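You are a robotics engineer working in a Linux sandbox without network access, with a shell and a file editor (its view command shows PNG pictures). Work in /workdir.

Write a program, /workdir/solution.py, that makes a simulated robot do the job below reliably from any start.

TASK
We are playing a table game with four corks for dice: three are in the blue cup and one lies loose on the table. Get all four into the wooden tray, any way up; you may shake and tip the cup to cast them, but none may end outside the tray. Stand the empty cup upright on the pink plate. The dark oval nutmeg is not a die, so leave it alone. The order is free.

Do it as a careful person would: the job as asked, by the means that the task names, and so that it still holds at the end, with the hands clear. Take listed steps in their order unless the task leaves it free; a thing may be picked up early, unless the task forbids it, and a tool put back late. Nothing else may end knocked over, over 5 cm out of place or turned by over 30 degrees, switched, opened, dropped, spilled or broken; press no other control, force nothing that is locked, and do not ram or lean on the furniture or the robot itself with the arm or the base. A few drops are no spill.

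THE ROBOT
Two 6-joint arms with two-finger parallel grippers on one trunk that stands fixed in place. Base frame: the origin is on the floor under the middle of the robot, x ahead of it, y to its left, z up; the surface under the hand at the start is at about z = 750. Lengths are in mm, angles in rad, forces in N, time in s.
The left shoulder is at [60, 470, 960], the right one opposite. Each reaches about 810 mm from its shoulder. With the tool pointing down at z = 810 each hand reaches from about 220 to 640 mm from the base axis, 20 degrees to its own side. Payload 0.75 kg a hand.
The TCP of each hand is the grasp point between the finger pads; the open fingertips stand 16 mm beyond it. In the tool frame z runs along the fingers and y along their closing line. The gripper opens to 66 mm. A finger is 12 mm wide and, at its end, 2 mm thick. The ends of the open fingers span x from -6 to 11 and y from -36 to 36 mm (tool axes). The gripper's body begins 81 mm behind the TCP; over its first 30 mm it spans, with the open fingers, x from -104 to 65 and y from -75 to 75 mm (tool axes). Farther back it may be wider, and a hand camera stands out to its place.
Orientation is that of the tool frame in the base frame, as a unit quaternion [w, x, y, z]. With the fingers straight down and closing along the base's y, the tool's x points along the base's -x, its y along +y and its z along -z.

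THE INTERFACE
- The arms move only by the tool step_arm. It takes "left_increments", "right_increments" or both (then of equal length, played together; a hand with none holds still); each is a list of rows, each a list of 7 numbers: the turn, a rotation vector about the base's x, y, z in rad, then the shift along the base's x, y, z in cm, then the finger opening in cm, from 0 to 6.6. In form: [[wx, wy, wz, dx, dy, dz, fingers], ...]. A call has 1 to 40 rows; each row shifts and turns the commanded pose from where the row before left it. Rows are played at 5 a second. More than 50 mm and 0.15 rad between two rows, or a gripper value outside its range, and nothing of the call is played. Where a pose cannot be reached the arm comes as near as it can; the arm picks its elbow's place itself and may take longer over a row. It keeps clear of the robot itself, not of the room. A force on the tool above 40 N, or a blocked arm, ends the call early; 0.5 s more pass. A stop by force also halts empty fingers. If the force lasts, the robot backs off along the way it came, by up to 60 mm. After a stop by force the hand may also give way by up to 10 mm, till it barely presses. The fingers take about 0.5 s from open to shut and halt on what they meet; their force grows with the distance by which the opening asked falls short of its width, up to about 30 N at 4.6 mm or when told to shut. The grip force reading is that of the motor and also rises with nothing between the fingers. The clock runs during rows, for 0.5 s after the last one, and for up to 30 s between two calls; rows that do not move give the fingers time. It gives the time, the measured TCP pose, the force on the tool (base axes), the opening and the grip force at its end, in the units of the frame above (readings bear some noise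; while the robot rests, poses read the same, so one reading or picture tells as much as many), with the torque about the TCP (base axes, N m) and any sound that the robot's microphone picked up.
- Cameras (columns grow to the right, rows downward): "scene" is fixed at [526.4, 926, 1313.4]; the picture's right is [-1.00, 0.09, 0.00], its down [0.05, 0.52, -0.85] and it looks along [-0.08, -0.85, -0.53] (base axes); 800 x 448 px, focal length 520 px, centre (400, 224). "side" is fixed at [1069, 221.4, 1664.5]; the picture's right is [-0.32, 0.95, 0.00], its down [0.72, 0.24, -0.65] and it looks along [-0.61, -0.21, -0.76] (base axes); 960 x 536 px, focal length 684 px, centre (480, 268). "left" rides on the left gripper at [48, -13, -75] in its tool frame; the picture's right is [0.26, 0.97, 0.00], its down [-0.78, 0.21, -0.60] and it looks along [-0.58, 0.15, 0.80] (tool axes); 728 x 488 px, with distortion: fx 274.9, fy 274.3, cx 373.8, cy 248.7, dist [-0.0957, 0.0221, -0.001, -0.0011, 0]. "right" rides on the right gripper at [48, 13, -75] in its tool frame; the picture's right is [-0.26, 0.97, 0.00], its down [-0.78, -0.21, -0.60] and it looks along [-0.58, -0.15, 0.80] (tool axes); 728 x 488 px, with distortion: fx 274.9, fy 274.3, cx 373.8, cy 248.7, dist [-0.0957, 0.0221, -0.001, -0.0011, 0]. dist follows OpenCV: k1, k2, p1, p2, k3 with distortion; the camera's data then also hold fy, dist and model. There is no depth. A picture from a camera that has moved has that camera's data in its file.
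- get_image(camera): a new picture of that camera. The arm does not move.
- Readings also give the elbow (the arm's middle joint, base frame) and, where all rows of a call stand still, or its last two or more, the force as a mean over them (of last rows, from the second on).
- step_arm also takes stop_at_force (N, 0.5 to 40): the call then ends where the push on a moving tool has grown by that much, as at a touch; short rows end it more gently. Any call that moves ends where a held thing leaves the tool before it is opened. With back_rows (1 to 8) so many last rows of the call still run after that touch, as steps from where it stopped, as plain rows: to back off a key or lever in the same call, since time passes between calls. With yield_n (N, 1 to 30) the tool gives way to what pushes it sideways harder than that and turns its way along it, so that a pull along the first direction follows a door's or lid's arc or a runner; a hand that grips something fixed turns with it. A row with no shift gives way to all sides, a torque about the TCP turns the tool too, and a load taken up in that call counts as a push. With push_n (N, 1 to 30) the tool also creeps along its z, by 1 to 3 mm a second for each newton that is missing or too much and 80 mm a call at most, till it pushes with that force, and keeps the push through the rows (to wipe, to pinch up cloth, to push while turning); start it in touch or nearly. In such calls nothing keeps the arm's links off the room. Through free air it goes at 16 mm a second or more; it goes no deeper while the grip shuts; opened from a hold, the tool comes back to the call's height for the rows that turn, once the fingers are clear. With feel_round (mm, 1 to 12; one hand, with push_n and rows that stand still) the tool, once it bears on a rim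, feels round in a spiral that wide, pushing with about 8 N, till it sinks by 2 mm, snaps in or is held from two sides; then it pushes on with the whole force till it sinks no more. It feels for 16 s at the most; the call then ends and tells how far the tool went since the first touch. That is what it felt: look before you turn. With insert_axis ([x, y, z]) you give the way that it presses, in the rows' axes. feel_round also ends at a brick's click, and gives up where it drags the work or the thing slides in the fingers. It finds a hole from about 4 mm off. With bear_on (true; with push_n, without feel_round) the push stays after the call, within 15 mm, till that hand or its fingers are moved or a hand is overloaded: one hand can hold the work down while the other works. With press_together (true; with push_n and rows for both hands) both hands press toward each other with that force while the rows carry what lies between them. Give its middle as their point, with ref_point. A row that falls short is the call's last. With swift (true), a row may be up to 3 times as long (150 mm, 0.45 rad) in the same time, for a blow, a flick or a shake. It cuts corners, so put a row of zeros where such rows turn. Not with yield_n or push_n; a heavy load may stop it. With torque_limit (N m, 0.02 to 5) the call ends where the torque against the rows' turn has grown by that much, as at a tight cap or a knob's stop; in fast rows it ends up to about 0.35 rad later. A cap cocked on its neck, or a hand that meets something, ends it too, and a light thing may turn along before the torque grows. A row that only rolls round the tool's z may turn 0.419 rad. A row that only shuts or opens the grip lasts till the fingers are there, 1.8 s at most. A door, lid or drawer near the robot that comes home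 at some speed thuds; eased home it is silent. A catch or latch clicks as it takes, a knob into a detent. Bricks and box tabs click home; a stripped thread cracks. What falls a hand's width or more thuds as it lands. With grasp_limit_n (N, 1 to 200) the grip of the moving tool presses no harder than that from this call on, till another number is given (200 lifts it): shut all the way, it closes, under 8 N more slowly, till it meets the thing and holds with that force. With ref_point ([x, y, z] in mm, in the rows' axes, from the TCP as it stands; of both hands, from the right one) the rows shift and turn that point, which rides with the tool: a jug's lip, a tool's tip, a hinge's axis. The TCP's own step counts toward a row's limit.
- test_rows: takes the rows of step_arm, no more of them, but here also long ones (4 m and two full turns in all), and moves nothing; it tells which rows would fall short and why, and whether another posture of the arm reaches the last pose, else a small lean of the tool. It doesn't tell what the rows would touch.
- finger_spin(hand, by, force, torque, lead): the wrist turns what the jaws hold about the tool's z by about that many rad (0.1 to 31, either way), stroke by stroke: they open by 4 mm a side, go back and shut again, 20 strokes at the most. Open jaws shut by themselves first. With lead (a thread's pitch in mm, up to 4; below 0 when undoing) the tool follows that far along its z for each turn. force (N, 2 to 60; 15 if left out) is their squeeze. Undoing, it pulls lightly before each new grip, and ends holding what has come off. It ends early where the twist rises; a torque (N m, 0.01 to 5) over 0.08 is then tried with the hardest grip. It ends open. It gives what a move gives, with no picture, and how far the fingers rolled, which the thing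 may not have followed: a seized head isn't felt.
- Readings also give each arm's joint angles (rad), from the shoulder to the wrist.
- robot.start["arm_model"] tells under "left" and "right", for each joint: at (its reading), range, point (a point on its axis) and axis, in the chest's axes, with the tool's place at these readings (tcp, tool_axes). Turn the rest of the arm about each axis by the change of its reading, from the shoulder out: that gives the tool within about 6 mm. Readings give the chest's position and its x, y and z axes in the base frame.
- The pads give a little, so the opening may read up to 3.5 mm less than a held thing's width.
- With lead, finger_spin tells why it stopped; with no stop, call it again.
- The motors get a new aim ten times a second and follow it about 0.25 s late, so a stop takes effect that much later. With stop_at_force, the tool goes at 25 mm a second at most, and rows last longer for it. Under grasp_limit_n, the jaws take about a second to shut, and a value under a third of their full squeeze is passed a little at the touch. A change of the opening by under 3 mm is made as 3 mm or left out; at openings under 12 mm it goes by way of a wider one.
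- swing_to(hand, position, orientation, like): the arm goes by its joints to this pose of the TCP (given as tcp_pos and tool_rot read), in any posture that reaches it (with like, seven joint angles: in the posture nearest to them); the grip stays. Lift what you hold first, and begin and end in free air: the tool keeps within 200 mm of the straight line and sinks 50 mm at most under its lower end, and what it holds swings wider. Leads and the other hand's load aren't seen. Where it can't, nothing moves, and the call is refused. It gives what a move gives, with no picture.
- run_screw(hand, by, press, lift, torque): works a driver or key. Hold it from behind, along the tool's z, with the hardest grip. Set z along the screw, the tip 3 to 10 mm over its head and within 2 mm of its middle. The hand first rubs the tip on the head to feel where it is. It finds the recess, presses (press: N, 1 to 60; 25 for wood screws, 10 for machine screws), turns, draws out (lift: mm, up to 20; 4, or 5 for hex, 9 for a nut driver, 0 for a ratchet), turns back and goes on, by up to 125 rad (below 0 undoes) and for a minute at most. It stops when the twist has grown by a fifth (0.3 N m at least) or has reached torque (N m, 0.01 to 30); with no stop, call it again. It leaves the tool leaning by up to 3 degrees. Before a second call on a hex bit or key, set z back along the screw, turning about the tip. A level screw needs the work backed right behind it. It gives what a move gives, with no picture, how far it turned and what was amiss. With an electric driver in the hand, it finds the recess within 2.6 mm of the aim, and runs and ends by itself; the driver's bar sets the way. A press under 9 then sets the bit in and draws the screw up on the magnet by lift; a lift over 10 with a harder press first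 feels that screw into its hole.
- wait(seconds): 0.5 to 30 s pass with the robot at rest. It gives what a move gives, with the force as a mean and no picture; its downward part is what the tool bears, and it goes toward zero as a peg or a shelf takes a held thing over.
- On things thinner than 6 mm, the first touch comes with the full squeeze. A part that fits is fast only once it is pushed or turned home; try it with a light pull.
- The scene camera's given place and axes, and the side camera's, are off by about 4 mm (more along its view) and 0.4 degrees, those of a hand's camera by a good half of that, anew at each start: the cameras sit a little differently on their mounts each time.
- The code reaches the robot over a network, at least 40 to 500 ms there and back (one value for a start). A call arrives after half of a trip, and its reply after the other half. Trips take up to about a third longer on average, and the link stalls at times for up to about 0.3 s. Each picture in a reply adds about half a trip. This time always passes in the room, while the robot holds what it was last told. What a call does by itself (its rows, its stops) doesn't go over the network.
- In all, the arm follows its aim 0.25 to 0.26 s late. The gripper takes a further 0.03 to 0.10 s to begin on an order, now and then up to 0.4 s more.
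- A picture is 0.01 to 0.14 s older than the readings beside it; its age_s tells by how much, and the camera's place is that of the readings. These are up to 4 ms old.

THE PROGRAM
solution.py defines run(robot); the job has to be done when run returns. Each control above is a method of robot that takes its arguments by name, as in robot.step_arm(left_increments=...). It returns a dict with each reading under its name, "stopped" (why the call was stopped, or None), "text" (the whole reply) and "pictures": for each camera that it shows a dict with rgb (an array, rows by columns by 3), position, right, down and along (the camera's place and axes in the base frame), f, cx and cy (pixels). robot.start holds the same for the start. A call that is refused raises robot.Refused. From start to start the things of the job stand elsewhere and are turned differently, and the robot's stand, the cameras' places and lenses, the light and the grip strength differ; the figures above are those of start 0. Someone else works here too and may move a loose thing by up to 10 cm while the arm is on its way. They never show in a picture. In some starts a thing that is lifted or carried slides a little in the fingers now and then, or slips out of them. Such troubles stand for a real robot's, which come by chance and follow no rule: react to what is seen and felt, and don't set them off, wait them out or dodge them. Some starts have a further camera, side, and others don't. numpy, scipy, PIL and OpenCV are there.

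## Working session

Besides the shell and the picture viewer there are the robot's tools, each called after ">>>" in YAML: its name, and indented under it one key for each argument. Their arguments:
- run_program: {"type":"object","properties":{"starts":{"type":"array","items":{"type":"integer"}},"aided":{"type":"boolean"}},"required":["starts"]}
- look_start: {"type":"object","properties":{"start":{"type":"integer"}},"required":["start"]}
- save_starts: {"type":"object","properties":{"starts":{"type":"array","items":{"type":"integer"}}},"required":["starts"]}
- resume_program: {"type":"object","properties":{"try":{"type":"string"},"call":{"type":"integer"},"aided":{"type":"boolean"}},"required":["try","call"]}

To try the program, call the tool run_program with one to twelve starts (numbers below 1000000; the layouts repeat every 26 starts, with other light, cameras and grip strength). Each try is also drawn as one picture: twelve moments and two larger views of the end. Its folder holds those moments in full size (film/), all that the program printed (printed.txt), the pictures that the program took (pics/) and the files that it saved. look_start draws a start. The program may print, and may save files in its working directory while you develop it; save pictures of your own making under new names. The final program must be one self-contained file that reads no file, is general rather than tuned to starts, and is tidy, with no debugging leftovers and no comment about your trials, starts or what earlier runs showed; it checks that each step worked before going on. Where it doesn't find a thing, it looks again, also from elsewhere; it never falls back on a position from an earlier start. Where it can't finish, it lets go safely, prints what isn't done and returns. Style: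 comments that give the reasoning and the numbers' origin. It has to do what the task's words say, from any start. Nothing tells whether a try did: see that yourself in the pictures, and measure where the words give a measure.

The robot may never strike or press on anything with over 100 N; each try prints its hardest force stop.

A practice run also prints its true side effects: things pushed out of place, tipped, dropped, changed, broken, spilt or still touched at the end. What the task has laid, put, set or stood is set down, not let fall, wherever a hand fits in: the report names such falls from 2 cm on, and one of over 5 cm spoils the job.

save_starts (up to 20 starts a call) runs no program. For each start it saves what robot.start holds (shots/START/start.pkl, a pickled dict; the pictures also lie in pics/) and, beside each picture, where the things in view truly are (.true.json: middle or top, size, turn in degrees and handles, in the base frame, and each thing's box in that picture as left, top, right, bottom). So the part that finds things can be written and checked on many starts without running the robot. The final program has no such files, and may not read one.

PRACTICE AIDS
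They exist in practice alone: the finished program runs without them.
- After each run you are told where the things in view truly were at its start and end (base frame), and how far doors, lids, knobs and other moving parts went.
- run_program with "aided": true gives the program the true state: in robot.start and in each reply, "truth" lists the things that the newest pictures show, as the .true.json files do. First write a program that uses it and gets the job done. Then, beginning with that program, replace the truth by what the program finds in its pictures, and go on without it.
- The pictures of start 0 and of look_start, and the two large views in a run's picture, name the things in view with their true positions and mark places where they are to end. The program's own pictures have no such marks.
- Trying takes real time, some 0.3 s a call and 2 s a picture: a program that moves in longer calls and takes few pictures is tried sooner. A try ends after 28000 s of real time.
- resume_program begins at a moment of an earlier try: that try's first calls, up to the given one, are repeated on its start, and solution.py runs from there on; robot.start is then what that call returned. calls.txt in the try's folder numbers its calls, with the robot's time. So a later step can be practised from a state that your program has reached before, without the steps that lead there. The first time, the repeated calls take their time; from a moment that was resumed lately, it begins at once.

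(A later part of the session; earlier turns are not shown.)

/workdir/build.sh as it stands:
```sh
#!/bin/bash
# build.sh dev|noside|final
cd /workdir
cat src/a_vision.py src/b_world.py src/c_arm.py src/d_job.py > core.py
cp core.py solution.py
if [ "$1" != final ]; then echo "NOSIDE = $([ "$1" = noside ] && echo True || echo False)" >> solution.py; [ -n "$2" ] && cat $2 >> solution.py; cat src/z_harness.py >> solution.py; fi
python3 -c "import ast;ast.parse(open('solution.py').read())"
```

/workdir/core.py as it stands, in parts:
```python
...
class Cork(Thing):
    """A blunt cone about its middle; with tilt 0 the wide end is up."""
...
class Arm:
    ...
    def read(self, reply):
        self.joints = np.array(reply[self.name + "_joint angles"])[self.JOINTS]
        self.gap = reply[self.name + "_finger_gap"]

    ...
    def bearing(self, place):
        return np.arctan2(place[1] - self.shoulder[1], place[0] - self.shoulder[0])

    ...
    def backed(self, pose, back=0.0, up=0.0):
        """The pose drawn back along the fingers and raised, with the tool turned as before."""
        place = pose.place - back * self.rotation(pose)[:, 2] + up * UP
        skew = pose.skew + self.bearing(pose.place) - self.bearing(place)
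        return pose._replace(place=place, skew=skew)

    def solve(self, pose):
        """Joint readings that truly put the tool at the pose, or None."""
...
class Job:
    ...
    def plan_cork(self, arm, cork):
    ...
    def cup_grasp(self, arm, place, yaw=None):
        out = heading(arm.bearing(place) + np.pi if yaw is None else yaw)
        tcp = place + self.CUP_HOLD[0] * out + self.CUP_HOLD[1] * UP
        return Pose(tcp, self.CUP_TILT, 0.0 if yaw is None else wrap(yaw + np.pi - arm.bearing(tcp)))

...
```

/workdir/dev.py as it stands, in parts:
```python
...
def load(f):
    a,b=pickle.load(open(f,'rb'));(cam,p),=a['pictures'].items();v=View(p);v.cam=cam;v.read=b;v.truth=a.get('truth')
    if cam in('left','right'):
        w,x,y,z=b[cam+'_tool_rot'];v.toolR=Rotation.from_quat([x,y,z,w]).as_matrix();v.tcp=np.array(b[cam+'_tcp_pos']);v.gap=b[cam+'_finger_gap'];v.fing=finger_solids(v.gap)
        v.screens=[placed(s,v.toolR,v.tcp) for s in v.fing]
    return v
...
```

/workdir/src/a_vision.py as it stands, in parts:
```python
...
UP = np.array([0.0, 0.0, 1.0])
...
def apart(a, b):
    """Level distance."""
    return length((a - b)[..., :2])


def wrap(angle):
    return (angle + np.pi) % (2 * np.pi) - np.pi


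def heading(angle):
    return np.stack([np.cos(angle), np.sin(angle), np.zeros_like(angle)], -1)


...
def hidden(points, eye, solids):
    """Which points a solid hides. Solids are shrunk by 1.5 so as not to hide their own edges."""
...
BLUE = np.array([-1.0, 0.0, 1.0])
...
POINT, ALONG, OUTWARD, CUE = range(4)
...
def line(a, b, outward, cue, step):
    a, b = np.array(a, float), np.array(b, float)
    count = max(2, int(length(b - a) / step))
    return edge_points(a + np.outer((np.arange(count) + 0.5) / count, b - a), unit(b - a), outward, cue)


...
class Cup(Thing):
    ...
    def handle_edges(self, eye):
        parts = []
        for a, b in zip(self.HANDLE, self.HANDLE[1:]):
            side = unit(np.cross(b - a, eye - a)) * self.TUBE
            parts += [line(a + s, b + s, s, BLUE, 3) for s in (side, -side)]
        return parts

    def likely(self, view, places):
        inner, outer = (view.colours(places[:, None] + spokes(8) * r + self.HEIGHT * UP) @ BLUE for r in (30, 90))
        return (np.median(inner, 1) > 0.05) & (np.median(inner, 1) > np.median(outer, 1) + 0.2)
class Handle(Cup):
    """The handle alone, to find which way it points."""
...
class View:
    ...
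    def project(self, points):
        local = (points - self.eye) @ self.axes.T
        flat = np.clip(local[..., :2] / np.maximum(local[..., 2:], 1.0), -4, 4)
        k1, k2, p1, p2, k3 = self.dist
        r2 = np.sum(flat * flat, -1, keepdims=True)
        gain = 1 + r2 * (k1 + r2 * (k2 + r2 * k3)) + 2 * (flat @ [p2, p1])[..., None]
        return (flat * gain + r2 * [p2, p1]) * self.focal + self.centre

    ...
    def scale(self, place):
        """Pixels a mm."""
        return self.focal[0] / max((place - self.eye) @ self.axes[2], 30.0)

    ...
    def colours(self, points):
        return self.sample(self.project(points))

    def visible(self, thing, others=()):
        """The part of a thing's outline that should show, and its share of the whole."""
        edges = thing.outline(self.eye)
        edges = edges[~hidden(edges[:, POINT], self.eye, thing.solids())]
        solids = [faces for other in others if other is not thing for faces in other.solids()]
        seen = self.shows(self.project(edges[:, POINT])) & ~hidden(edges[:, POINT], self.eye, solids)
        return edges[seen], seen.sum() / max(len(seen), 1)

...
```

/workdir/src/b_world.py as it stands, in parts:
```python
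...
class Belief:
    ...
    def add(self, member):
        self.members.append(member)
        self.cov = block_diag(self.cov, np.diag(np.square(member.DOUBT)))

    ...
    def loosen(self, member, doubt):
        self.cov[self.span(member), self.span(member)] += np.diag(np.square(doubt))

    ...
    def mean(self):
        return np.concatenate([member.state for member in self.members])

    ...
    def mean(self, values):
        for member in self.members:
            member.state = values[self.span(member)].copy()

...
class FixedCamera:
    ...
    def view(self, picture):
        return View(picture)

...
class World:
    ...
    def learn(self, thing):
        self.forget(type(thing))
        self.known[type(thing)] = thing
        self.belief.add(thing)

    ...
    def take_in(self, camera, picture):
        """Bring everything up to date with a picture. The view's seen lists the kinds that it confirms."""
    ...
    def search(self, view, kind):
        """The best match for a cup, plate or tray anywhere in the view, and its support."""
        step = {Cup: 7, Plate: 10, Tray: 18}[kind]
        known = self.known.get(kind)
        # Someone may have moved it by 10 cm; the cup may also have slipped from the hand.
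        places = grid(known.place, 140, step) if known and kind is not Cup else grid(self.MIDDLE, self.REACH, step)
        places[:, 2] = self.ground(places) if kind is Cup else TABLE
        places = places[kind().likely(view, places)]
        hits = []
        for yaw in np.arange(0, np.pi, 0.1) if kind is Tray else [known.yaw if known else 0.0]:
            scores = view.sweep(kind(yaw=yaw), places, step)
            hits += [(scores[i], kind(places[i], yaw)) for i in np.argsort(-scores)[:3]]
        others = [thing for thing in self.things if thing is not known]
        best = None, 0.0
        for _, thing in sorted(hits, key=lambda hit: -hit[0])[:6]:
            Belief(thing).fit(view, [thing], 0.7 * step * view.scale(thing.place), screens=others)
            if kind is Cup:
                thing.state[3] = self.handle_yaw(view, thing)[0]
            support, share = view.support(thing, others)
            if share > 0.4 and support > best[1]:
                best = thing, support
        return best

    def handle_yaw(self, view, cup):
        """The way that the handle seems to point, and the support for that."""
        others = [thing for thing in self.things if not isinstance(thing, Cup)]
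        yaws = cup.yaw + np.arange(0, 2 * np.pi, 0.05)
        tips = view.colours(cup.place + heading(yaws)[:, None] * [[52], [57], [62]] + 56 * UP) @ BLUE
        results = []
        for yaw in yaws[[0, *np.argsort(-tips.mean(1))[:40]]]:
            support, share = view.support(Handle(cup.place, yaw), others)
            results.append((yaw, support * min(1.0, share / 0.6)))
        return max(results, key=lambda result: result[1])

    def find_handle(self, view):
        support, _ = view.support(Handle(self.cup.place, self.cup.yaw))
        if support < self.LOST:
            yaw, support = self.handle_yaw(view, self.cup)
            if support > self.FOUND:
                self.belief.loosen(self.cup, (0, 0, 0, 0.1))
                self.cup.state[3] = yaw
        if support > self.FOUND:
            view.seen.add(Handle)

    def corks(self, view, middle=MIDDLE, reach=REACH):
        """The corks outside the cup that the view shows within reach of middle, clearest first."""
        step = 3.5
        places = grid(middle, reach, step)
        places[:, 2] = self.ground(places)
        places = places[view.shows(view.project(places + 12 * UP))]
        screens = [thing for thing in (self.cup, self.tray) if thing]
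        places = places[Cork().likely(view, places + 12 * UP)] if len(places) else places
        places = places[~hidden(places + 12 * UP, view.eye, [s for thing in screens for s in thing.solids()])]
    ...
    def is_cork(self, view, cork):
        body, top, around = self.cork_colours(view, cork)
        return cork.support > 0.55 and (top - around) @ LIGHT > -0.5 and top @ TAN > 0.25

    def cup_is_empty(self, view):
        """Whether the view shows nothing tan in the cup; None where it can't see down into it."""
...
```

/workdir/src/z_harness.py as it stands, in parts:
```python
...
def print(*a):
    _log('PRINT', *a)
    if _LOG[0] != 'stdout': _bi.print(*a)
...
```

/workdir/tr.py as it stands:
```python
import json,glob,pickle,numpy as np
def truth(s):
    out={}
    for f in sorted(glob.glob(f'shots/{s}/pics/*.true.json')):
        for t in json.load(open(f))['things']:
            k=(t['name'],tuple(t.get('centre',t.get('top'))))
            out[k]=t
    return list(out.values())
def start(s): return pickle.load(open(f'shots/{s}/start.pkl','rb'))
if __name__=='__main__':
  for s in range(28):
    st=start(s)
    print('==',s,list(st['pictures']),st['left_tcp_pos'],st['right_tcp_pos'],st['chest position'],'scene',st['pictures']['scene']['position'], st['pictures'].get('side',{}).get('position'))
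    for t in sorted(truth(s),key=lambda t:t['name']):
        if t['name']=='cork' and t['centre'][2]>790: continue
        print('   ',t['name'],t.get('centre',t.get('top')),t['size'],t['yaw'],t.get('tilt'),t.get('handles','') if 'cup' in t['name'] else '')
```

View /workdir/v/m.jpg

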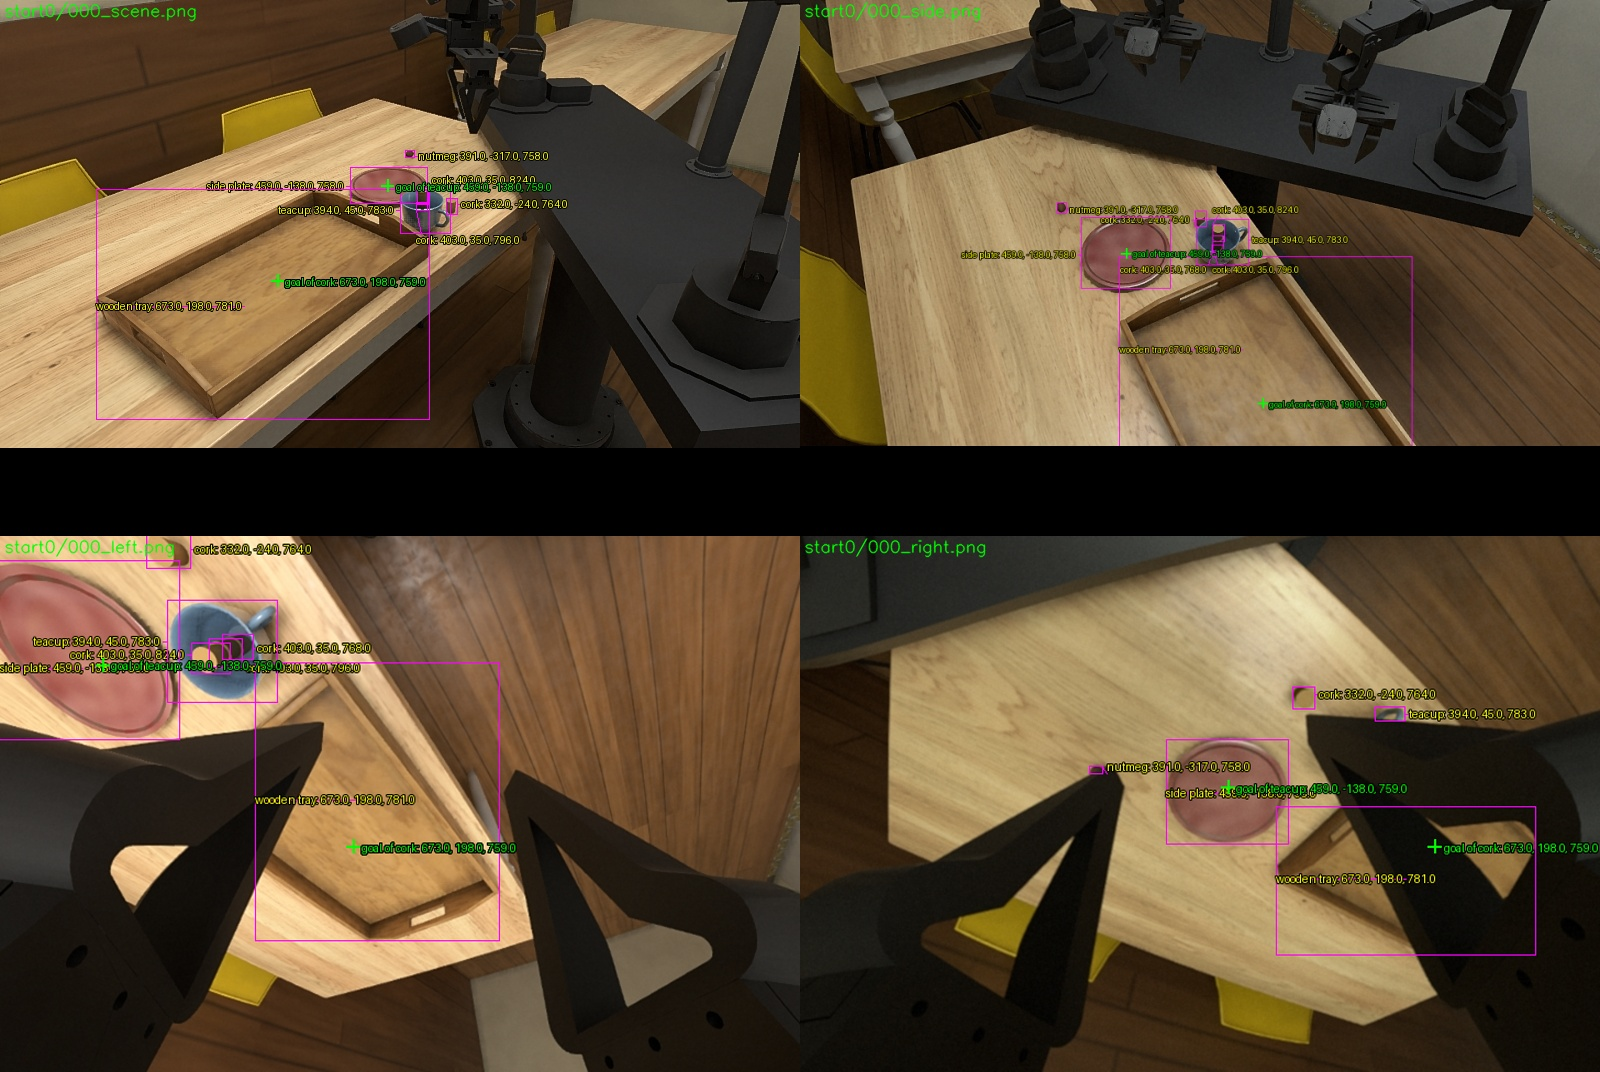

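```bash
cd /workdir && python3 - <<'E'
import re
p='src/a_vision.py'; s=open(p).read()
s=s.replace('''            parts += [line(a + s, b + s, s, BLUE, 3) for s in (side, -side)]
        return parts
''','''            parts += [line(a + s, b + s, s, BLUE, 3) for s in (side, -side)]
        edges = np.concatenate(parts)
        beside = edges[:, POINT] + edges[:, OUTWARD]
        return [edges[~hidden(beside, 2 * beside - eye, self.shapes)]]  # against the cup it has no edge
''')
open(p,'w').write(s)
p='src/b_world.py'; s=open(p).read()
a=s.index('    def handle_yaw'); b=s.index('    def corks(')
s=s[:a]+'''    def find_handle(self, view):
        """Turn the cup to where its handle shows; only a near view from above can tell."""
        cup = self.cup
        if view.scale(cup.place) < 0.6 or apart(view.eye, cup.place) > 1.5 * (view.eye - cup.place)[2]:
            return
        yaws = cup.yaw + np.arange(-np.pi, np.pi, 0.04)
        on, left, right = (view.colours(cup.place + heading(yaws + aside)[:, None] * [[52], [56], [60]] + 56 * UP)
                           @ BLUE for aside in (0, 0.2, -0.2))
        yaw = yaws[np.argmax(np.mean(on - np.maximum(left, right), 1))]
        support, share = view.support(Handle(cup.place, yaw))
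        if support > self.FOUND and share > 0.6:
            view.seen.add(Handle)
            if abs(yaw - cup.yaw) > 0.06:
                cup.state[3] = yaw
                self.belief.loosen(cup, (0, 0, 0, 0.1))

'''+s[b:]
s=s.replace('''            if kind is Cup:
                thing.state[3] = self.handle_yaw(view, thing)[0]
''','')
open(p,'w').write(s)
E
./build.sh noside
cat > t2.py <<'E'
from core import *
import tr,time,sys,glob,pickle,t1
np.set_printoptions(precision=1,suppress=True,linewidth=170)
class R: pass
def draw(view,things,corks=(),rgb=None):
    im=cv2.cvtColor(np.clip(np.exp(view.log)-20,0,255).astype(np.uint8),cv2.COLOR_RGB2BGR)
    for t in list(things)+list(corks):
        e,_=view.visible(t,things)
        for p in view.project(e[:,POINT]): cv2.circle(im,tuple(np.rint(p).astype(int)),1,(0,255,0) if not isinstance(t,Cork) else (255,0,255),-1)
    return im
if __name__=='__main__':
  for s in map(int,sys.argv[1:]):
    r=R(); r.start=tr.start(s); r.start['pictures'].pop('side',None); T=t1.truth(s)
    ck=[np.array(t['centre']) for t in tr.truth(s) if t['name']=='cork' and t['centre'][2]<766]
    j=Job(r); w=j.world
    for c in j.fixed: w.take_in(c,r.start['pictures'][c.name])
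    print('==',s,ck)
    for f in sorted(glob.glob(f'runs/007_start{s}/snap_left*_left_*.pkl')):
        o,rd=pickle.load(open(f,'rb')); j.left.read(rd)
        t=time.time(); v=w.take_in(j.left,o['pictures']['left']); t=time.time()-t
        t0=time.time(); cs=w.corks(v); t0=time.time()-t0
        print(f.split('_')[-1][:-4].ljust(8),'%.1f %.1f'%(t,t0),*[f'{k.__name__[0]}{"" if k in v.seen else "?"} '+(f'{apart(w.known[k].place,T[k][:3]):.0f}mm {np.degrees(wrap((w.known[k].yaw-T[k][3])*(1+(k is Tray)))/(1+(k is Tray))):.0f}d s{v.support(w.known[k],w.things)[0]:.2f}' if k in w.known else 'NONE') for k in(Cup,Plate,Tray)],'H' if Handle in v.seen else '-', w.cup_is_empty(v), *[f'{c.place-ck[0] if ck and apart(c.place,ck[0])<25 else "FALSE"+str(c.place)} t{np.degrees(c.tilt):.0f} s{c.support:.2f}' for c in cs])
E
export OMP_NUM_THREADS=1; python3 t2.py 1 21 > /tmp/a.txt 2>&1 & OMP_NUM_THREADS=1 python3 t2.py 7 17 > /tmp/b.txt 2>&1; wait; cat /tmp/a.txt /tmp/b.txt
```

```text
== 1 [array([345., -37., 764.])]
over     0.4 1.1 C 4mm -0d s0.78 P 4mm -0d s0.92 T 5mm 0d s0.95 H None [-2.6 -2.2  0. ] t0 s0.92 FALSE[ 417.5 -132.4  759.9] t85 s0.60
overshut 0.2 1.0 C 4mm -0d s0.76 P 4mm -0d s0.91 T 5mm 0d s0.94 H None [-3.2 -2.7  0. ] t0 s0.91
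tray     0.2 0.9 C 5mm -0d s0.83 P 5mm -0d s0.92 T 5mm 0d s0.94 - None FALSE[678.8 446.7 759.8] t85 s0.61 FALSE[512.2 -79.  759.7] t85 s0.60 FALSE[642.3 477.9 759.9] t85 s0.58
traylow  0.1 0.9 C? 4mm -0d s0.00 P? 4mm -0d s0.00 T 5mm 0d s0.93 - None FALSE[651.5 401.2 759.7] t85 s0.57
top130   0.2 0.9 C 5mm -0d s0.83 P 4mm -0d s0.88 T 5mm 0d s0.91 H False [-4.4  0.2  0.2] t0 s0.93 FALSE[ 411.  -150.1  759.8] t85 s0.59
top60    0.2 1.0 C 5mm -0d s0.77 P 4mm -0d s0.94 T 5mm 0d s0.87 - False [-4.3  0.2  0. ] t0 s0.76 FALSE[926.3 245.4 769. ] t85 s0.56 FALSE[919.3 226.7 769.2] t85 s0.55
cork170  0.2 1.1 C 4mm -0d s0.80 P 5mm -0d s0.95 T 5mm 0d s0.92 H None [-4.4 -0.4  0. ] t0 s0.94 FALSE[846.7 142.3 768.5] t85 s0.61 FALSE[447.4 -88.  759.8] t85 s0.55
cork90   0.1 1.3 C 4mm 0d s0.85 P 5mm -0d s0.91 T 5mm 0d s0.92 - None [-4.6 -0.2  0.1] t0 s0.95
h0       0.2 1.9 C 4mm 0d s0.91 P 5mm -0d s0.79 T 5mm 0d s0.90 - None [-4.3 -0.2 -0. ] t0 s0.97 FALSE[ 605.6 -201.1  764. ] t180 s0.71 FALSE[ 634.3 -236.3  759.2] t85 s0.70 FALSE[ 623.7 -186.   764. ] t180 s0.69 FALSE[ 421.2 -358.9  759.3] t85 s0.64 [  0.3 -18.6  -4.1] t85 s0.59
h1       0.2 2.3 C 5mm 0d s0.87 P 5mm -0d s0.83 T 5mm 0d s0.90 - None [-4.7 -0.2 -0.2] t0 s0.97 FALSE[ 416.9 -338.   759.5] t85 s0.82 FALSE[ 424.7 -361.3  758.9] t85 s0.72 FALSE[ 489.9 -187.9  766.7] t85 s0.63
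h2       0.1 3.1 C 5mm 0d s0.61 P 5mm -0d s0.87 T 5mm 0d s0.67 - None [-4.5 -0.5 -0.7] t0 s0.91 FALSE[ 417.4 -338.2  760. ] t85 s0.88 FALSE[429.8 -97.1 760.4] t85 s0.67
h3       0.2 1.0 C 5mm 0d s0.78 P 4mm -0d s0.89 T 5mm 0d s0.88 - None FALSE[ 426.3 -357.3  759.3] t85 s0.60
plate    0.1 0.8 C? 5mm 0d s0.00 P 3mm -0d s1.00 T 5mm 0d s0.98 - None FALSE[ 773.  -119.5  759.5] t85 s0.64
== 21 [array([416., 117., 764.])]
over     0.4 1.0 C 4mm -0d s0.80 P 2mm -0d s0.94 T 4mm -0d s0.91 H None [ 3.9  2.5 -0. ] t0 s0.94 FALSE[457.2 -96.1 759.9] t85 s0.65 FALSE[876.7 375.1 769.2] t85 s0.55
overshut 0.2 1.0 C 3mm -1d s0.80 P 2mm -0d s0.93 T 4mm -0d s0.95 H None [ 3.7  2.4 -0. ] t0 s0.95 FALSE[ 466.9 -317.8  760. ] t85 s0.69 FALSE[891.4 358.4 769.2] t85 s0.59
tray     0.2 0.9 C 1mm -0d s0.84 P 2mm -0d s0.91 T 1mm -0d s0.91 - None FALSE[708.1 472.5 759.9] t85 s0.64 FALSE[453.8 -85.6 759.9] t85 s0.58 FALSE[549.8 -56.5 759.8] t85 s0.55
traylow  0.1 0.9 C? 1mm -0d s0.00 P? 2mm -0d s0.00 T 1mm -0d s0.87 - None FALSE[1010.5  146.1  759.4] t85 s0.67 FALSE[705.6 450.1 760. ] t85 s0.56
top130   0.2 0.9 C 0mm -0d s0.84 P 1mm -0d s0.90 T 1mm -0d s0.90 H False FALSE[721.3 -76.7 759.5] t85 s0.58
top60    0.2 1.0 C 0mm -0d s0.75 P 1mm -0d s0.89 T 1mm -0d s0.93 - False
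cork170  0.2 1.3 C 1mm -0d s0.85 P 1mm -0d s0.82 T 1mm -0d s0.91 H None [-0.5  0.2 -0.1] t0 s0.97 FALSE[863.9 377.5 769.3] t85 s0.63 FALSE[876.9 365.1 769.4] t85 s0.57
cork90   0.1 1.6 C 1mm -0d s0.90 P? 1mm -0d s0.00 T 1mm -0d s0.93 - None [-1.   0.7  0. ] t0 s0.95 FALSE[ 646.1 -157.2  759.4] t85 s0.77
h0       0.2 1.8 C 1mm -0d s0.90 P 0mm -0d s0.83 T 1mm -0d s0.93 - None FALSE[ 653.3 -141.4  759.6] t85 s0.77 FALSE[ 670.5 -124.9  759.4] t85 s0.77 FALSE[906.8 333.2 769.5] t85 s0.62 FALSE[915.7 300.5 768.6] t85 s0.62
h1       0.2 2.3 C 1mm -0d s0.88 P 0mm -0d s0.85 T 1mm -0d s0.92 - None [-1.1 -0.1  0.3] t0 s0.92 FALSE[ 455.9 -307.3  759.5] t85 s0.82 FALSE[ 237.7 -464.2  764.4] t180 s0.68 FALSE[ 459.5 -166.9  766.3] t85 s0.60
h2       0.2 3.2 C 1mm -0d s0.71 P 0mm -0d s0.95 T 1mm -0d s0.86 - None [-0.4 -0.5 -0.2] t0 s0.92 FALSE[ 458.9 -313.   759. ] t85 s0.82
h3       0.2 1.0 C 1mm -0d s0.81 P 0mm -0d s0.90 T 1mm -0d s0.97 - None FALSE[ 462.3 -316.6  759.6] t85 s0.72
plate    0.1 0.5 C? 1mm -0d s0.00 P 1mm -0d s0.99 T 1mm -0d s0.99 - None
== 7 [array([247., -73., 764.])]
over     0.4 1.1 C 2mm -2d s0.69 P 4mm -0d s0.93 T 2mm 1d s0.89 H None [ 1.2  0.9 -0.1] t0 s0.92
overshut 0.2 1.0 C 1mm -1d s0.70 P 4mm -0d s0.90 T 2mm 1d s0.87 H None [ 0.6  0.3 -0.1] t0 s0.92 FALSE[898.1 258.3 769. ] t85 s0.58 FALSE[ 395.2 -136.8  759.9] t85 s0.58 FALSE[887.2 239.6 769. ] t85 s0.56
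tray     0.2 0.8 C 4mm -1d s0.73 P 6mm -0d s0.95 T 4mm 1d s0.90 - None
traylow  0.1 0.8 C? 5mm -1d s0.00 P? 7mm -0d s0.00 T 5mm 1d s0.77 - None
top130   0.2 1.0 C 6mm 0d s0.81 P 8mm -0d s0.91 T 6mm 1d s0.93 H False
top60    0.2 1.1 C 7mm -0d s0.72 P 7mm -0d s0.93 T 6mm 1d s0.95 - False
cork170  0.2 1.0 C 6mm 0d s0.69 P 7mm -0d s0.96 T 5mm 1d s0.94 - None [ 6.7 -0.1 -0.3] t0 s0.93 FALSE[ 397.6 -382.7  759.9] t85 s0.68
cork90   0.1 1.0 C 6mm 1d s0.83 P 7mm -0d s0.92 T 5mm 1d s0.86 - None [ 6.1  0.4 -0.5] t0 s0.94 FALSE[ 394.1 -378.6  759.4] t85 s0.76 FALSE[ 403.4 -395.2  759.7] t85 s0.63
h0       0.2 1.5 C 6mm 0d s0.84 P 7mm -0d s0.79 T 5mm 1d s0.86 - None FALSE[ 575.  -251.8  760.3] t85 s0.76 FALSE[ 598.8 -242.8  759.4] t85 s0.75 FALSE[ 398.8 -393.4  759.7] t85 s0.67 FALSE[ 556.4 -227.9  764. ] t180 s0.64
h1       0.2 2.1 C 6mm 0d s0.86 P 7mm -0d s0.81 T 6mm 0d s0.92 - None FALSE[ 391.4 -366.   759.5] t85 s0.79 FALSE[ 395.4 -386.1  760.1] t85 s0.68 FALSE[ 452.4 -217.2  766.3] t85 s0.57
h2       0.2 2.7 C 4mm 0d s0.97 P 7mm -0d s0.87 T 6mm 0d s0.83 - None [ 5.3  4.3 -0.5] t0 s0.74 FALSE[ 394.6 -380.8  759.8] t85 s0.71 FALSE[ 392.4 -358.8  761.4] t85 s0.70 FALSE[ 391.  -100.3  759.2] t85 s0.68 FALSE[ 184.2 -400.2  760.5] t85 s0.62 FALSE[ 189.2 -366.7  759.9] t85 s0.56
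h3       0.1 0.9 C 5mm 0d s0.77 P 7mm -0d s0.94 T 6mm 0d s0.81 - None
plate    0.1 0.3 C? 5mm 0d s0.00 P? 7mm -0d s0.00 T 6mm 0d s0.96 - None FALSE[804.5 -97.8 759.5] t85 s0.65
== 17 [array([368., -58., 764.])]
over     0.4 1.1 C 8mm -0d s0.78 P 7mm 0d s0.96 T 9mm 0d s0.92 H None [-6.8 -2.8 -0. ] t0 s0.94 FALSE[ 395.  -162.   759.8] t85 s0.62 FALSE[ 403.8 -145.4  759.9] t85 s0.56
overshut 0.2 0.9 C 8mm -0d s0.75 P 7mm -0d s0.94 T 9mm 0d s0.96 H None [-7.4 -3.  -0. ] t0 s0.94 FALSE[ 397.8 -191.7  759.8] t85 s0.69 FALSE[887.6 172.8 769.1] t85 s0.58 FALSE[862.9 300.2 769. ] t85 s0.58 FALSE[ 438.3 -108.7  759.8] t85 s0.56
tray     0.2 0.9 C 6mm -0d s0.86 P 5mm -0d s0.92 T 6mm 0d s0.94 - None FALSE[ 410.7 -357.5  759.7] t85 s0.65 FALSE[505.5 -98.4 759.8] t85 s0.64 FALSE[ 419.2 -123.   759.9] t85 s0.63
traylow  0.1 0.9 C? 6mm -0d s0.00 P? 5mm -0d s0.00 T 6mm 0d s0.86 - None FALSE[727.  383.1 768.7] t85 s0.56
top130   0.2 0.9 C 5mm 0d s0.83 P 5mm -0d s0.89 T 6mm 0d s0.85 - False [-4.8 -0.9  0. ] t0 s0.96
top60    0.2 1.0 C 5mm 0d s0.79 P 5mm -0d s0.92 T 6mm 0d s0.90 - False [-5.3 -1.   0. ] t0 s0.97
cork170  0.2 1.0 C 5mm 0d s0.75 P 5mm -0d s0.95 T 6mm 0d s0.98 - None [-5.1 -1.5 -0.1] t0 s0.96 FALSE[ 413.3 -249.7  759.9] t85 s0.63 FALSE[838.3 120.5 769.1] t85 s0.57
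cork90   0.1 1.2 C 4mm 1d s0.89 P 5mm -0d s0.92 T 6mm 0d s0.99 - None [-5.7 -1.9  0. ] t0 s0.97 FALSE[420.9  31.5 759.9] t85 s0.56
h0       0.2 1.9 C 5mm 1d s0.87 P 6mm -0d s0.81 T 6mm 0d s0.92 - None [-6.2 -0.7 -0.2] t0 s0.97 FALSE[ 617.7 -253.3  759.2] t85 s0.71 FALSE[ 588.8 -212.4  764.2] t180 s0.68 FALSE[ 610.4 -202.2  764. ] t180 s0.68 FALSE[855.4 308.2 769.7] t85 s0.67 [  2.2 -21.2  -4.1] t85 s0.62 FALSE[ 434.5 -109.1  759.8] t85 s0.55
h1       0.2 2.3 C 5mm 1d s0.85 P 5mm -0d s0.79 T 6mm 0d s0.92 - None [-5.7  0.6 -0.1] t0 s0.84 FALSE[ 206.6 -466.1  764. ] t180 s0.63 FALSE[868.9 267.2 768.7] t85 s0.63 FALSE[424.2 -86.6 759.8] t85 s0.62 FALSE[ 435.1 -109.2  760. ] t85 s0.60 FALSE[ 766.5 -482.7  760.2] t85 s0.56
h2       0.1 2.9 C 5mm 1d s0.55 P 5mm -0d s0.94 T 6mm 0d s0.85 - None [-6.   0.2 -0.4] t0 s0.84 FALSE[ 411.2 -119.7  760.4] t85 s0.65 FALSE[ 431.1 -112.   759.6] t85 s0.61 FALSE[882.6 265.8 768.7] t85 s0.60 FALSE[ 413.1 -232.2  760. ] t85 s0.59
h3       0.2 1.0 C 5mm 1d s0.80 P 5mm -0d s0.86 T 6mm 0d s0.93 - None FALSE[ 425.7 -356.7  759.2] t85 s0.61
plate    0.1 0.4 C? 5mm 1d s0.00 P? 5mm -0d s0.00 T 6mm 0d s0.99 - None
```

```bash
cd /workdir && sed -i 's/cork.support > 0.55 and/cork.support > 0.75 and/' src/b_world.py && ./build.sh noside && cat > t3.py <<'E'
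from core import *
import tr,time,sys,t1
np.set_printoptions(precision=1,suppress=True,linewidth=170)
class R: pass
def setup(s):
    r=R(); r.start=tr.start(s); T=t1.truth(s)
    ck=[np.array(t['centre']) for t in tr.truth(s) if t['name']=='cork' and t['centre'][2]<766]
    j=Job(r); w=j.world
    for k in T: w.learn(k(T[k][:3],T[k][3]))
    j.corks=[Cork(c) for c in ck]
    return j
if __name__=='__main__':
  for s in range(26):
    j=setup(s); w=j.world; a=j.left; t=time.time()
    p=j.plan_cork(a,j.corks[0]) if j.corks else 'nocork'
    d=lambda q: None if q is None else np.degrees(q).round().astype(int)
    g=j.cup_grasp(a,w.cup.place,w.cup.yaw)
    print(s,j.corks and j.corks[0].place, p and p!='nocork' and (round(float(wrap(p[0]-a.bearing(j.corks[0].place))),2),p[1]),'%.1fs'%(time.time()-t),'cup',d(a.solve(g)),'skew %.2f'%g.skew,d(a.solve(a.backed(g,90,45))),'plate',d(a.solve(j.cup_grasp(a,w.plate.place+7*UP))))
E
OMP_NUM_THREADS=1 python3 t3.py
```

```text
0 [332. -24. 764.] (0.9, 0.45) 0.1s cup [ 57  36 126  14 -47  -5] skew 0.13 [ 60  12 145  20 -43  -8] plate [ 57  52  82   0 -19   0]
1 [345. -37. 764.] (0.6, 0.45) 0.1s cup [ 55  40 115  14 -40  -7] skew 0.12 [ 58  17 135  19 -38 -10] plate [ 55  58  68   0 -11   0]
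2 [334.  -4. 764.] (0.0, 0.45) 0.1s cup [ 47  39 116   3 -40  -2] skew 0.03 [ 48  16 136   4 -37  -2] plate [ 48  59  67   0 -11   0]
3 [303. -76. 764.] (0.0, 0.45) 0.1s cup [ 47  39 116   3 -40  -2] skew 0.03 [ 48  16 136   4 -37  -2] plate [ 57  56  73   0 -14   0]
4 [329. -78. 764.] (0.9, 0.45) 0.1s cup [ 62  41 112  25 -39 -12] skew 0.21 [ 67  19 131  32 -38 -17] plate [ 57  59  66   0 -10   0]
5 [300. -85. 764.] (0.0, 0.45) 0.1s cup [ 57  36 126  14 -47  -5] skew 0.13 [ 60  12 145  20 -43  -8] plate [ 57  53  80   0 -18   0]
6 [ 312. -115.  764.] (0.0, 0.45) 0.1s cup [ 47  39 116   3 -40  -1] skew 0.03 [ 48  16 136   4 -37  -2] plate [ 49  53  81   0 -18   0]
7 [247. -73. 764.] (-0.9, 0.45) 0.1s cup [ 62  41 112  25 -39 -12] skew 0.21 [ 67  19 131  32 -38 -17] plate [ 59  59  68   0 -11   0]
8 [288. -33. 764.] (0.0, 0.45) 0.1s cup [ 55  40 115  14 -40  -7] skew 0.12 [ 58  17 135  19 -38 -10] plate [55 62 60  0 -7  0]
9 [288.  -9. 764.] (0.0, 0.45) 0.1s cup [ 57  36 126  14 -47  -5] skew 0.13 [ 60  12 145  20 -43  -8] plate [ 57  50  86   0 -21   0]
10 [ 307. -108.  764.] (0.0, 0.45) 0.1s cup [ 57  36 126  14 -47  -5] skew 0.13 [ 60  12 145  20 -43  -8] plate [ 53  54  78   0 -17   0]
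11 [319. -15. 764.] (0.0, 0.45) 0.1s cup [ 47  39 116   3 -40  -2] skew 0.03 [ 48  16 136   4 -37  -2] plate [ 53  58  70   0 -12   0]
12 [ 315. -115.  764.] (0.6, 0.45) 0.1s cup [ 62  41 112  25 -39 -12] skew 0.21 [ 67  19 131  32 -38 -17] plate [ 57  55  75   0 -15   0]
13 [284. -19. 764.] (0.0, 0.45) 0.1s cup [ 57  36 126  14 -47  -5] skew 0.13 [ 60  12 145  20 -43  -8] plate [ 54  51  84   0 -20   0]
14 [ 316. -111.  764.] (0.6, 0.45) 0.1s cup [ 62  41 112  25 -39 -12] skew 0.21 [ 67  19 131  32 -38 -17] plate [ 57  55  75   0 -15   0]
15 [312.  20. 764.] (0.6, 0.45) 0.1s cup [ 57  36 126  14 -47  -5] skew 0.13 [ 60  12 145  20 -43  -8] plate [ 60  53  79   0 -17   0]
16 [291. -63. 764.] (0.0, 0.45) 0.1s cup [ 57  36 126  14 -47  -5] skew 0.13 [ 60  12 145  20 -43  -8] plate [ 53  50  88   0 -22   0]
17 [368. -58. 764.] (0.9, 0.45) 0.1s cup [ 55  40 115  14 -40  -7] skew 0.12 [ 58  17 135  19 -38 -10] plate [ 57  60  65   0 -10   0]
18 [ 381. -128.  764.] None 0.2s cup [ 62  41 112  25 -39 -12] skew 0.21 [ 67  19 131  32 -38 -17] plate [60 65 53  0 -3  0]
19 [339. -16. 764.] (1.2, 0.45) 0.1s cup [ 57  36 126  14 -47  -5] skew 0.13 [ 60  12 145  20 -43  -8] plate [ 59  54  77   0 -16   0]
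20 [284. -20. 764.] (0.0, 0.45) 0.1s cup [ 47  39 116   3 -40  -1] skew 0.03 [ 48  16 136   4 -37  -2] plate [ 56  58  69   0 -12   0]
21 [416. 117. 764.] (0.0, 0.45) 0.1s cup [ 47  39 116   3 -40  -1] skew 0.03 [ 48  16 136   4 -37  -2] plate [ 52  58  69   0 -12   0]
22 [317. -35. 764.] (0.6, 0.45) 0.1s cup [ 57  36 126  14 -47  -5] skew 0.13 [ 60  12 145  20 -43  -8] plate [ 58  52  83   0 -19   0]
23 [301. -83. 764.] (0.0, 0.45) 0.1s cup [ 47  39 116   3 -40  -1] skew 0.03 [ 48  16 136   4 -37  -2] plate [49 61 63  0 -8  0]
24 [327. -32. 764.] (0.0, 0.45) 0.1s cup [ 47  39 116   3 -40  -1] skew 0.03 [ 48  16 136   4 -37  -2] plate [ 49  59  67   0 -11   0]
25 [334.  -7. 764.] (0.9, 0.45) 0.1s cup [ 57  36 126  14 -47  -5] skew 0.13 [ 60  12 145  20 -43  -8] plate [ 59  53  79   0 -17   0]
```

>>> run_program:
  starts: [0,3,7,21]
  aided: true

```text
start 0: the program ran to its end; ended at 108 s after 53 calls; force stops 0; side effects: none; picture: runs/008_start0/film.png
truly, at the start (base frame, mm): cork middle [332.0, -24.0, 764.0], turned -30.0 degrees; serving tray top [673.0, 198.0, 759.0], turned 46.0 degrees; cork middle [403.0, 35.0, 824.0], turned 45.0 degrees; cork middle [403.0, 35.0, 796.0], turned 45.0 degrees; cork middle [403.0, 35.0, 768.0], turned 45.0 degrees; teacup middle [394.0, 45.0, 783.0], turned 135.0 degrees; side plate middle [459.0, -138.0, 758.0], turned -32.0 degrees; nutmeg middle [391.0, -317.0, 758.0], turned 45.0 degrees; wooden tray middle [673.0, 198.0, 781.0], turned 46.0 degrees
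truly, at the end (base frame, mm): cork middle [523.0, 153.0, 773.0], turned -56.0 degrees; serving tray top [673.0, 198.0, 759.0], turned 46.0 degrees; cork middle [686.0, 332.0, 769.0], turned 143.0 degrees; cork middle [644.0, 273.0, 773.0], turned 124.0 degrees; cork middle [643.0, 251.0, 773.0], turned 101.0 degrees; teacup middle [453.0, -125.0, 790.0], turned 125.0 degrees; side plate middle [459.0, -138.0, 758.0], turned -32.0 degrees; wooden tray middle [673.0, 198.0, 781.0], turned 46.0 degrees; nutmeg middle [391.0, -317.0, 758.0], turned 45.0 degrees

start 3: the program ran to its end; ended at 95 s after 55 calls; force stops 0; side effects: serving tray was pushed out of place; picture: runs/008_start3/film.png
truly, at the start (base frame, mm): cork middle [303.0, -76.0, 764.0], turned -56.0 degrees; serving tray top [730.0, 250.0, 759.0], turned 57.0 degrees; cork middle [474.0, 35.0, 824.0], turned 45.0 degrees; cork middle [474.0, 35.0, 796.0], turned 45.0 degrees; cork middle [474.0, 35.0, 768.0], turned 45.0 degrees; teacup middle [464.0, 45.0, 783.0], turned 135.0 degrees; side plate middle [467.0, -165.0, 758.0], turned 41.0 degrees; nutmeg middle [462.0, -317.0, 758.0], turned 45.0 degrees
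truly, at the end (base frame, mm): cork middle [757.0, 311.0, 773.0], turned -21.0 degrees; serving tray top [894.0, 381.0, 759.0], turned 55.0 degrees; cork middle [734.0, 255.0, 773.0], turned -99.0 degrees; cork middle [725.0, 320.0, 773.0], turned -67.0 degrees; cork middle [680.0, 304.0, 769.0], turned 123.0 degrees; teacup middle [462.0, -151.0, 790.0], turned 124.0 degrees; side plate middle [467.0, -165.0, 758.0], turned 41.0 degrees; nutmeg middle [462.0, -317.0, 758.0], turned 45.0 degrees; wooden tray middle [894.0, 381.0, 781.0], turned 55.0 degrees

start 7: the program ran to its end; ended at 108 s after 54 calls; force stops 0; side effects: none; picture: runs/008_start7/film.png
truly, at the start (base frame, mm): cork middle [247.0, -73.0, 764.0], turned 100.0 degrees; serving tray top [692.0, 185.0, 759.0], turned 59.0 degrees; cork middle [403.0, -35.0, 824.0], turned 45.0 degrees; cork middle [403.0, -35.0, 796.0], turned 45.0 degrees; cork middle [403.0, -35.0, 768.0], turned 45.0 degrees; teacup middle [394.0, -26.0, 783.0], turned 135.0 degrees; side plate middle [459.0, -186.0, 758.0], turned 129.0 degrees; nutmeg middle [391.0, -388.0, 758.0], turned 45.0 degrees
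truly, at the end (base frame, mm): cork middle [556.0, 110.0, 773.0], turned -172.0 degrees; serving tray top [692.0, 185.0, 759.0], turned 59.0 degrees; cork middle [691.0, 295.0, 773.0], turned 90.0 degrees; cork middle [664.0, 259.0, 773.0], turned -162.0 degrees; cork middle [656.0, 234.0, 769.0], turned 166.0 degrees; teacup middle [452.0, -175.0, 790.0], turned 122.0 degrees; side plate middle [459.0, -186.0, 758.0], turned 129.0 degrees; wooden tray middle [692.0, 185.0, 781.0], turned 59.0 degrees; nutmeg middle [391.0, -388.0, 758.0], turned 45.0 degrees

start 21: the program ran to its end; ended at 91 s after 53 calls; force stops 0; side effects: none; picture: runs/008_start21/film.png
truly, at the start (base frame, mm): cork middle [416.0, 117.0, 764.0], turned 146.0 degrees; serving tray top [728.0, 205.0, 759.0], turned 45.0 degrees; cork middle [474.0, 35.0, 824.0], turned 45.0 degrees; cork middle [474.0, 35.0, 796.0], turned 45.0 degrees; cork middle [474.0, 35.0, 768.0], turned 45.0 degrees; teacup middle [464.0, 45.0, 783.0], turned 135.0 degrees; side plate middle [525.0, -135.0, 758.0], turned 136.0 degrees; nutmeg middle [462.0, -317.0, 758.0], turned 45.0 degrees
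truly, at the end (base frame, mm): cork middle [593.0, 176.0, 773.0], turned 144.0 degrees; serving tray top [728.0, 205.0, 759.0], turned 45.0 degrees; cork middle [708.0, 348.0, 769.0], turned 136.0 degrees; cork middle [668.0, 292.0, 773.0], turned 153.0 degrees; cork middle [665.0, 269.0, 773.0], turned -171.0 degrees; teacup middle [518.0, -126.0, 790.0], turned 130.0 degrees; side plate middle [525.0, -135.0, 758.0], turned 136.0 degrees; wooden tray middle [728.0, 205.0, 781.0], turned 45.0 degrees; nutmeg middle [462.0, -317.0, 758.0], turned 45.0 degrees
```

```bash
cd /workdir && cut -c1-230 runs/008_start3/log.txt
```

```text
      TRUE cork 303 -76 764 0 -56; cork 474 35 768 0 45; cork 474 35 796 0 45; cork 474 35 824 0 45; nutm 462 -317 758 18 45; side 467 -165 758 0 41; teac 464 45 783 0 135;
    look scene 2.8s Tray[730.5 249.3 749.1]57 s0.90/1.00 Plate[ 466.8 -162.7  750. ]360 s0.96/0.90 Cup[473.   36.8 749.9]353 s0.63/1.00 
  1 swing r t4.8 [ 333 -469 1075] q [  0 -15 104   0  93   0] F [12  1  8] gap 65.9  
> survey
  2 step_ l t5.8 [ 315  161 1057] q [50  8 80  0 92 50] F [-1  2 -2] gap 65.9  
  3 swing l t7.4 [369 144 994] q [ 47   4 101   0  52   0] F [ 11 -14   2] gap 65.9  
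      TRUE wood 730 250 781 0 57;
    look left 0.4s Tray[733.4 255.1 749.6]57 s0.83/0.61 Plate[ 470.6 -161.   749.7]360 s0.94/0.31 Cup[477.3  40.1 749.8]353 s0.65/1.00 
    corks 1.0s [305.5 -71.7 764. ] 0 0 s0.92;
  5 swing l t10.3 [ 580  291 1001] q [17 22 74  6 59  0] F [-19   6  -5] gap 65.9  
    look left 0.1s Tray[730.2 255.7 749.6]57 s0.84/0.60 Plate?[ 467.6 -160.1  749.8]360 s0.00/0.00 Cup?[474.4  40.3 749.6]354 s0.00/0.00 
    corks 0.4s
> pick_cork
  7 swing l t12.8 [287 -25 919] q [64 24 87  6 43 -1] F [ 2 -3  6] gap 65.9  
  8 step_ l t14.2 [288 -24 872] q [64 28 91  6 35 -1] F [ 3 -3  7] gap 44.0  
    look left 0.1s Tray[730.6 254.7 749.2]57 s0.95/0.05 Plate[ 468.5 -161.8  749.9]360 s0.92/0.44 Cup[475.2  39.4 749.9]354 s0.75/0.63 
    corks 0.1s [305.3 -73.2 764.1] 0 0 s0.99;
  10 step_ l t16.2 [302 -52 809] q [64 40 84  6 31 -1] F [-8 16  4] gap 44.0  
    look left 0.1s Tray?[730.6 254.8 749.2]57 s0.00/0.00 Plate[ 468.5 -161.3  750. ]360 s0.85/0.42 Cup?[475.2  39.4 749.9]354 s0.00/0.00 
    corks 0.1s [306.5 -72.9 764.2] 0 0 s0.97;
  12 step_ l t18.3 [311 -66 774] q [64 46 79  6 29 -1] F [-8 17  5] gap 44.0  
  13 step_ l t19.3 [311 -67 774] q [64 46 79  7 29 -1] F [-10  18   4] gap 44.0  
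  14 step_ l t20.2 [312 -67 774] q [64 46 78  6 29 -1] F [-4 10  4] gap 44.0  
    settled [-0.3  1.1 -1. ] at [306.2 -72.2 771.6] [0.45, -0.0, 0.0]
    look left 0.1s Tray?[730.6 255.  749.1]57 s0.00/0.00 Plate[ 468.5 -160.8  750.1]360 s0.94/0.38 Cup?[475.1  39.5 749.8]354 s0.00/0.00 
    corks 0.2s [305.6 -73.  763.7] 0 -0 s0.97;
  16 step_ l t21.9 [312 -67 775] q [64 46 78  6 29 -1] F [-10  17   4] gap 18.1  
      TRUE cork 304 -75 764 0 -56;
> lay_cork
  17 step_ l t27.7 [596 183 880] q [27 39 69  6 45 -1] F [-12   6   2] gap 18.1  
      TRUE cork 594 174 872 0 -19;
  18 step_ l t30.0 [598 188 785] q [27 48 73  7 33 -1] F [ 2 -1  5] gap 18.1  
      TRUE cork 595 175 778 0 -19;
  19 step_ l t31.2 [599 188 785] q [27 48 73  6 33 -1] F [ 4 -2  4] gap 40.0  
      TRUE cork 595 175 773 0 -19;
  20 step_ l t33.8 [564 200 938] q [27 28 77  6 49 -1] F [ 9 -5 -5] gap 40.0  
> survey
  21 step_ l t35.0 [564 199 940] q [27 28 77  6 49 -1] F [ 7 -4 -5] gap 65.9  
  22 swing l t36.3 [372 147 998] q [ 44   3 102   6  51  -1] F [ 13 -11   1] gap 65.9  
    look left 0.2s Tray[731.1 254.9 749.1]57 s0.83/0.52 Plate[ 468.5 -160.6  750.3]360 s0.95/0.56 Cup[475.7  39.  749.6]136 s0.76/1.00 H
    corks 1.0s
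  24 swing l t38.9 [ 582  300 1005] q [16 22 74  6 59 -1] F [-19   6  -6] gap 65.9  
    look left 0.1s Tray[730.5 254.5 748.9]57 s0.85/0.61 Plate?[ 468.6 -161.7  750.4]360 s0.00/0.00 Cup?[475.6  38.  749.7]136 s0.00/0.00 
    corks 0.5s
> pick_cup
  26 swing l t42.3 [390 155 908] q [ 44   9 136   1 -28   4] F [11 -9 -8] gap 65.9  
  27 step_ l t43.5 [392 157 879] q [ 46  16 137  10 -38  -2] F [ 3 -1  7] gap 44.0  
    look left 0.2s Tray[729.2 255.5 749.3]57 s0.93/0.62 Plate[ 467.8 -161.6  750.1]360 s0.76/1.00 Cup[474.   38.7 749.8]136 s0.90/1.00 
  29 step_ l t45.2 [424 132 838] q [ 46  28 127  12 -41  -3] F [-8  7  8] gap 44.0  
    look left 0.2s Tray[729.2 255.3 749.3]57 s0.91/0.52 Plate[ 468.  -161.7  750. ]360 s0.82/1.00 Cup[473.3  38.8 749.8]136 s0.78/0.77 
  31 step_ l t47.9 [455 104 798] q [ 46  39 117  11 -41  -3] F [-10   8   8] gap 44.0  
    settled [-0.2 -0.2 -1.1] at [431.4  78.8 795.8] [1.13, 0.05, 0.0]
    look left 0.1s Tray[729.1 255.2 749.4]57 s0.98/0.18 Plate[ 468.  -161.9  749.8]360 s0.72/0.83 Cup[472.9  38.9 749.9]137 s0.93/0.28 
  33 step_ l t49.4 [455 104 798] q [ 45  39 117  11 -40  -3] F [-8  7  6] gap 14.1  
  34 step_ l t50.6 [455 104 798] q [ 45  39 116  11 -40  -3] F [-6  6  6] gap 5.5  
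      TRUE cork 474 35 768 0 46; cork 474 35 796 0 46; cork 474 35 824 0 46; teac 464 44 783 0 136;
> cast
  35 step_ l t53.3 [450 102 878] q [ 44  25 119   6 -28   0] F [  9  -9 -13] gap 5.5  
      TRUE cork 465 39 822 55 43; cork 481 22 838 55 43; cork 495 8 857 55 40; teac 456 49 843 27 133;
    look left 0.2s Tray[729.2 255.2 749.4]57 s0.96/0.43 Plate[ 468.1 -161.8  749.8]360 s0.71/0.81 
  37 step_ l t58.2 [657 303 885] q [ 16  34  98   5 -17   1] F [-21   1   4] gap 5.9  
      TRUE cork 691 241 831 55 59; cork 711 231 847 55 59; cork 730 222 866 55 56; cork 758 326 773 0 -23; teac 681 250 852 28 147; wood 897 393 781 0 53;
    look left 1.0s Tray?[729.3 255.2 749.4]57 s0.19/0.67 Plate?[ 468.1 -161.6  749.8]360 s0.00/0.00 
  39 step_ l t65.7 [654 296 911] q [ 17  31  98   8 -13 159] F [ -1   1 -12] gap 3.7  ['heard: thud']
      TRUE cork 680 304 769 86 123; cork 725 320 773 180 -67; cork 734 255 773 180 -99; cork 757 311 773 0 -21; teac 687 251 893 139 167; wood 894 381 781 0 55;
      TRUE teac 687 251 894 139 167;
    look left 0.7s Tray?[730.6 254.3 749.5]57 s0.08/0.61 Plate?[ 468.5 -162.1  749.9]360 s0.00/0.00 
  41 step_ l t72.9 [658 308 914] q [ 16  31  97   6 -12   0] F [ -2   0 -11] gap 3.7  
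      TRUE teac 688 268 889 16 166;
> stand_cup
  42 step_ l t77.7 [389  16 883] q [ 55  27 113   5 -24   1] F [-8 12  5] gap 3.7  
      TRUE teac 389 -36 855 16 126;
    look left 0.2s Tray?[730.5 254.3 749.5]57 s0.11/0.16 Plate[ 468.7 -162.3  749.9]360 s0.59/1.00 
  44 step_ l t80.0 [439 -65 848] q [ 55  44  88   6 -16   0] F [-11  16   4] gap 3.7  
      TRUE teac 438 -117 820 16 127;
    look left 0.2s Tray?[730.3 254.4 749.5]57 s0.00/0.00 Plate[ 468.5 -161.7  749.9]0 s0.68/0.83 
  46 step_ l t82.7 [463 -98 815] q [ 55  55  74   4 -15   1] F [-10  13  10] gap 3.7  
      TRUE teac 462 -152 793 6 125;
    look left 0.1s Tray?[730.3 254.5 749.5]57 s0.00/0.00 Plate[ 468.4 -161.5  750. ]360 s0.69/0.92 
  48 step_ l t84.2 [464 -96 806] q [ 55  56  74   6 -15   0] F [-7 10  7] gap 13.7  
      TRUE teac 462 -151 790 0 124;
  49 step_ l t85.4 [464 -95 806] q [ 55  56  74   6 -15  -1] F [-4  7  6] gap 39.6  
  50 step_ l t88.0 [394   4 930] q [ 55  22 109   4 -17   1] F [  9 -15  -8] gap 39.6  
> survey
  51 step_ l t89.2 [394   6 929] q [ 55  22 110   5 -17   1] F [  8 -13  -6] gap 65.5  
  52 swing l t91.6 [ 386  -30 1006] q [55 32 57  6 66 -1] F [-14  22  -8] gap 65.5  
    look left 0.4s Tray?[730.1 254.4 749.5]57 s0.11/0.31 Plate[ 468.6 -162.   750.1]0 s0.81/0.83 Cup[ 470.5 -158.3  756.8]125 s0.91/1.00 H
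    corks 0.8s
  54 swing l t94.4 [587 300 990] q [16 24 73  7 59 -2] F [23 -7  4] gap 65.5  
    look left 1.0s Tray?[732.4 253.6 749.7]57 s0.17/0.57 Plate?[ 468.5 -160.5  750. ]0 s0.00/0.00 Cup?[ 470.4 -156.7  756.6]125 s0.00/0.00 
    corks 0.7s
```

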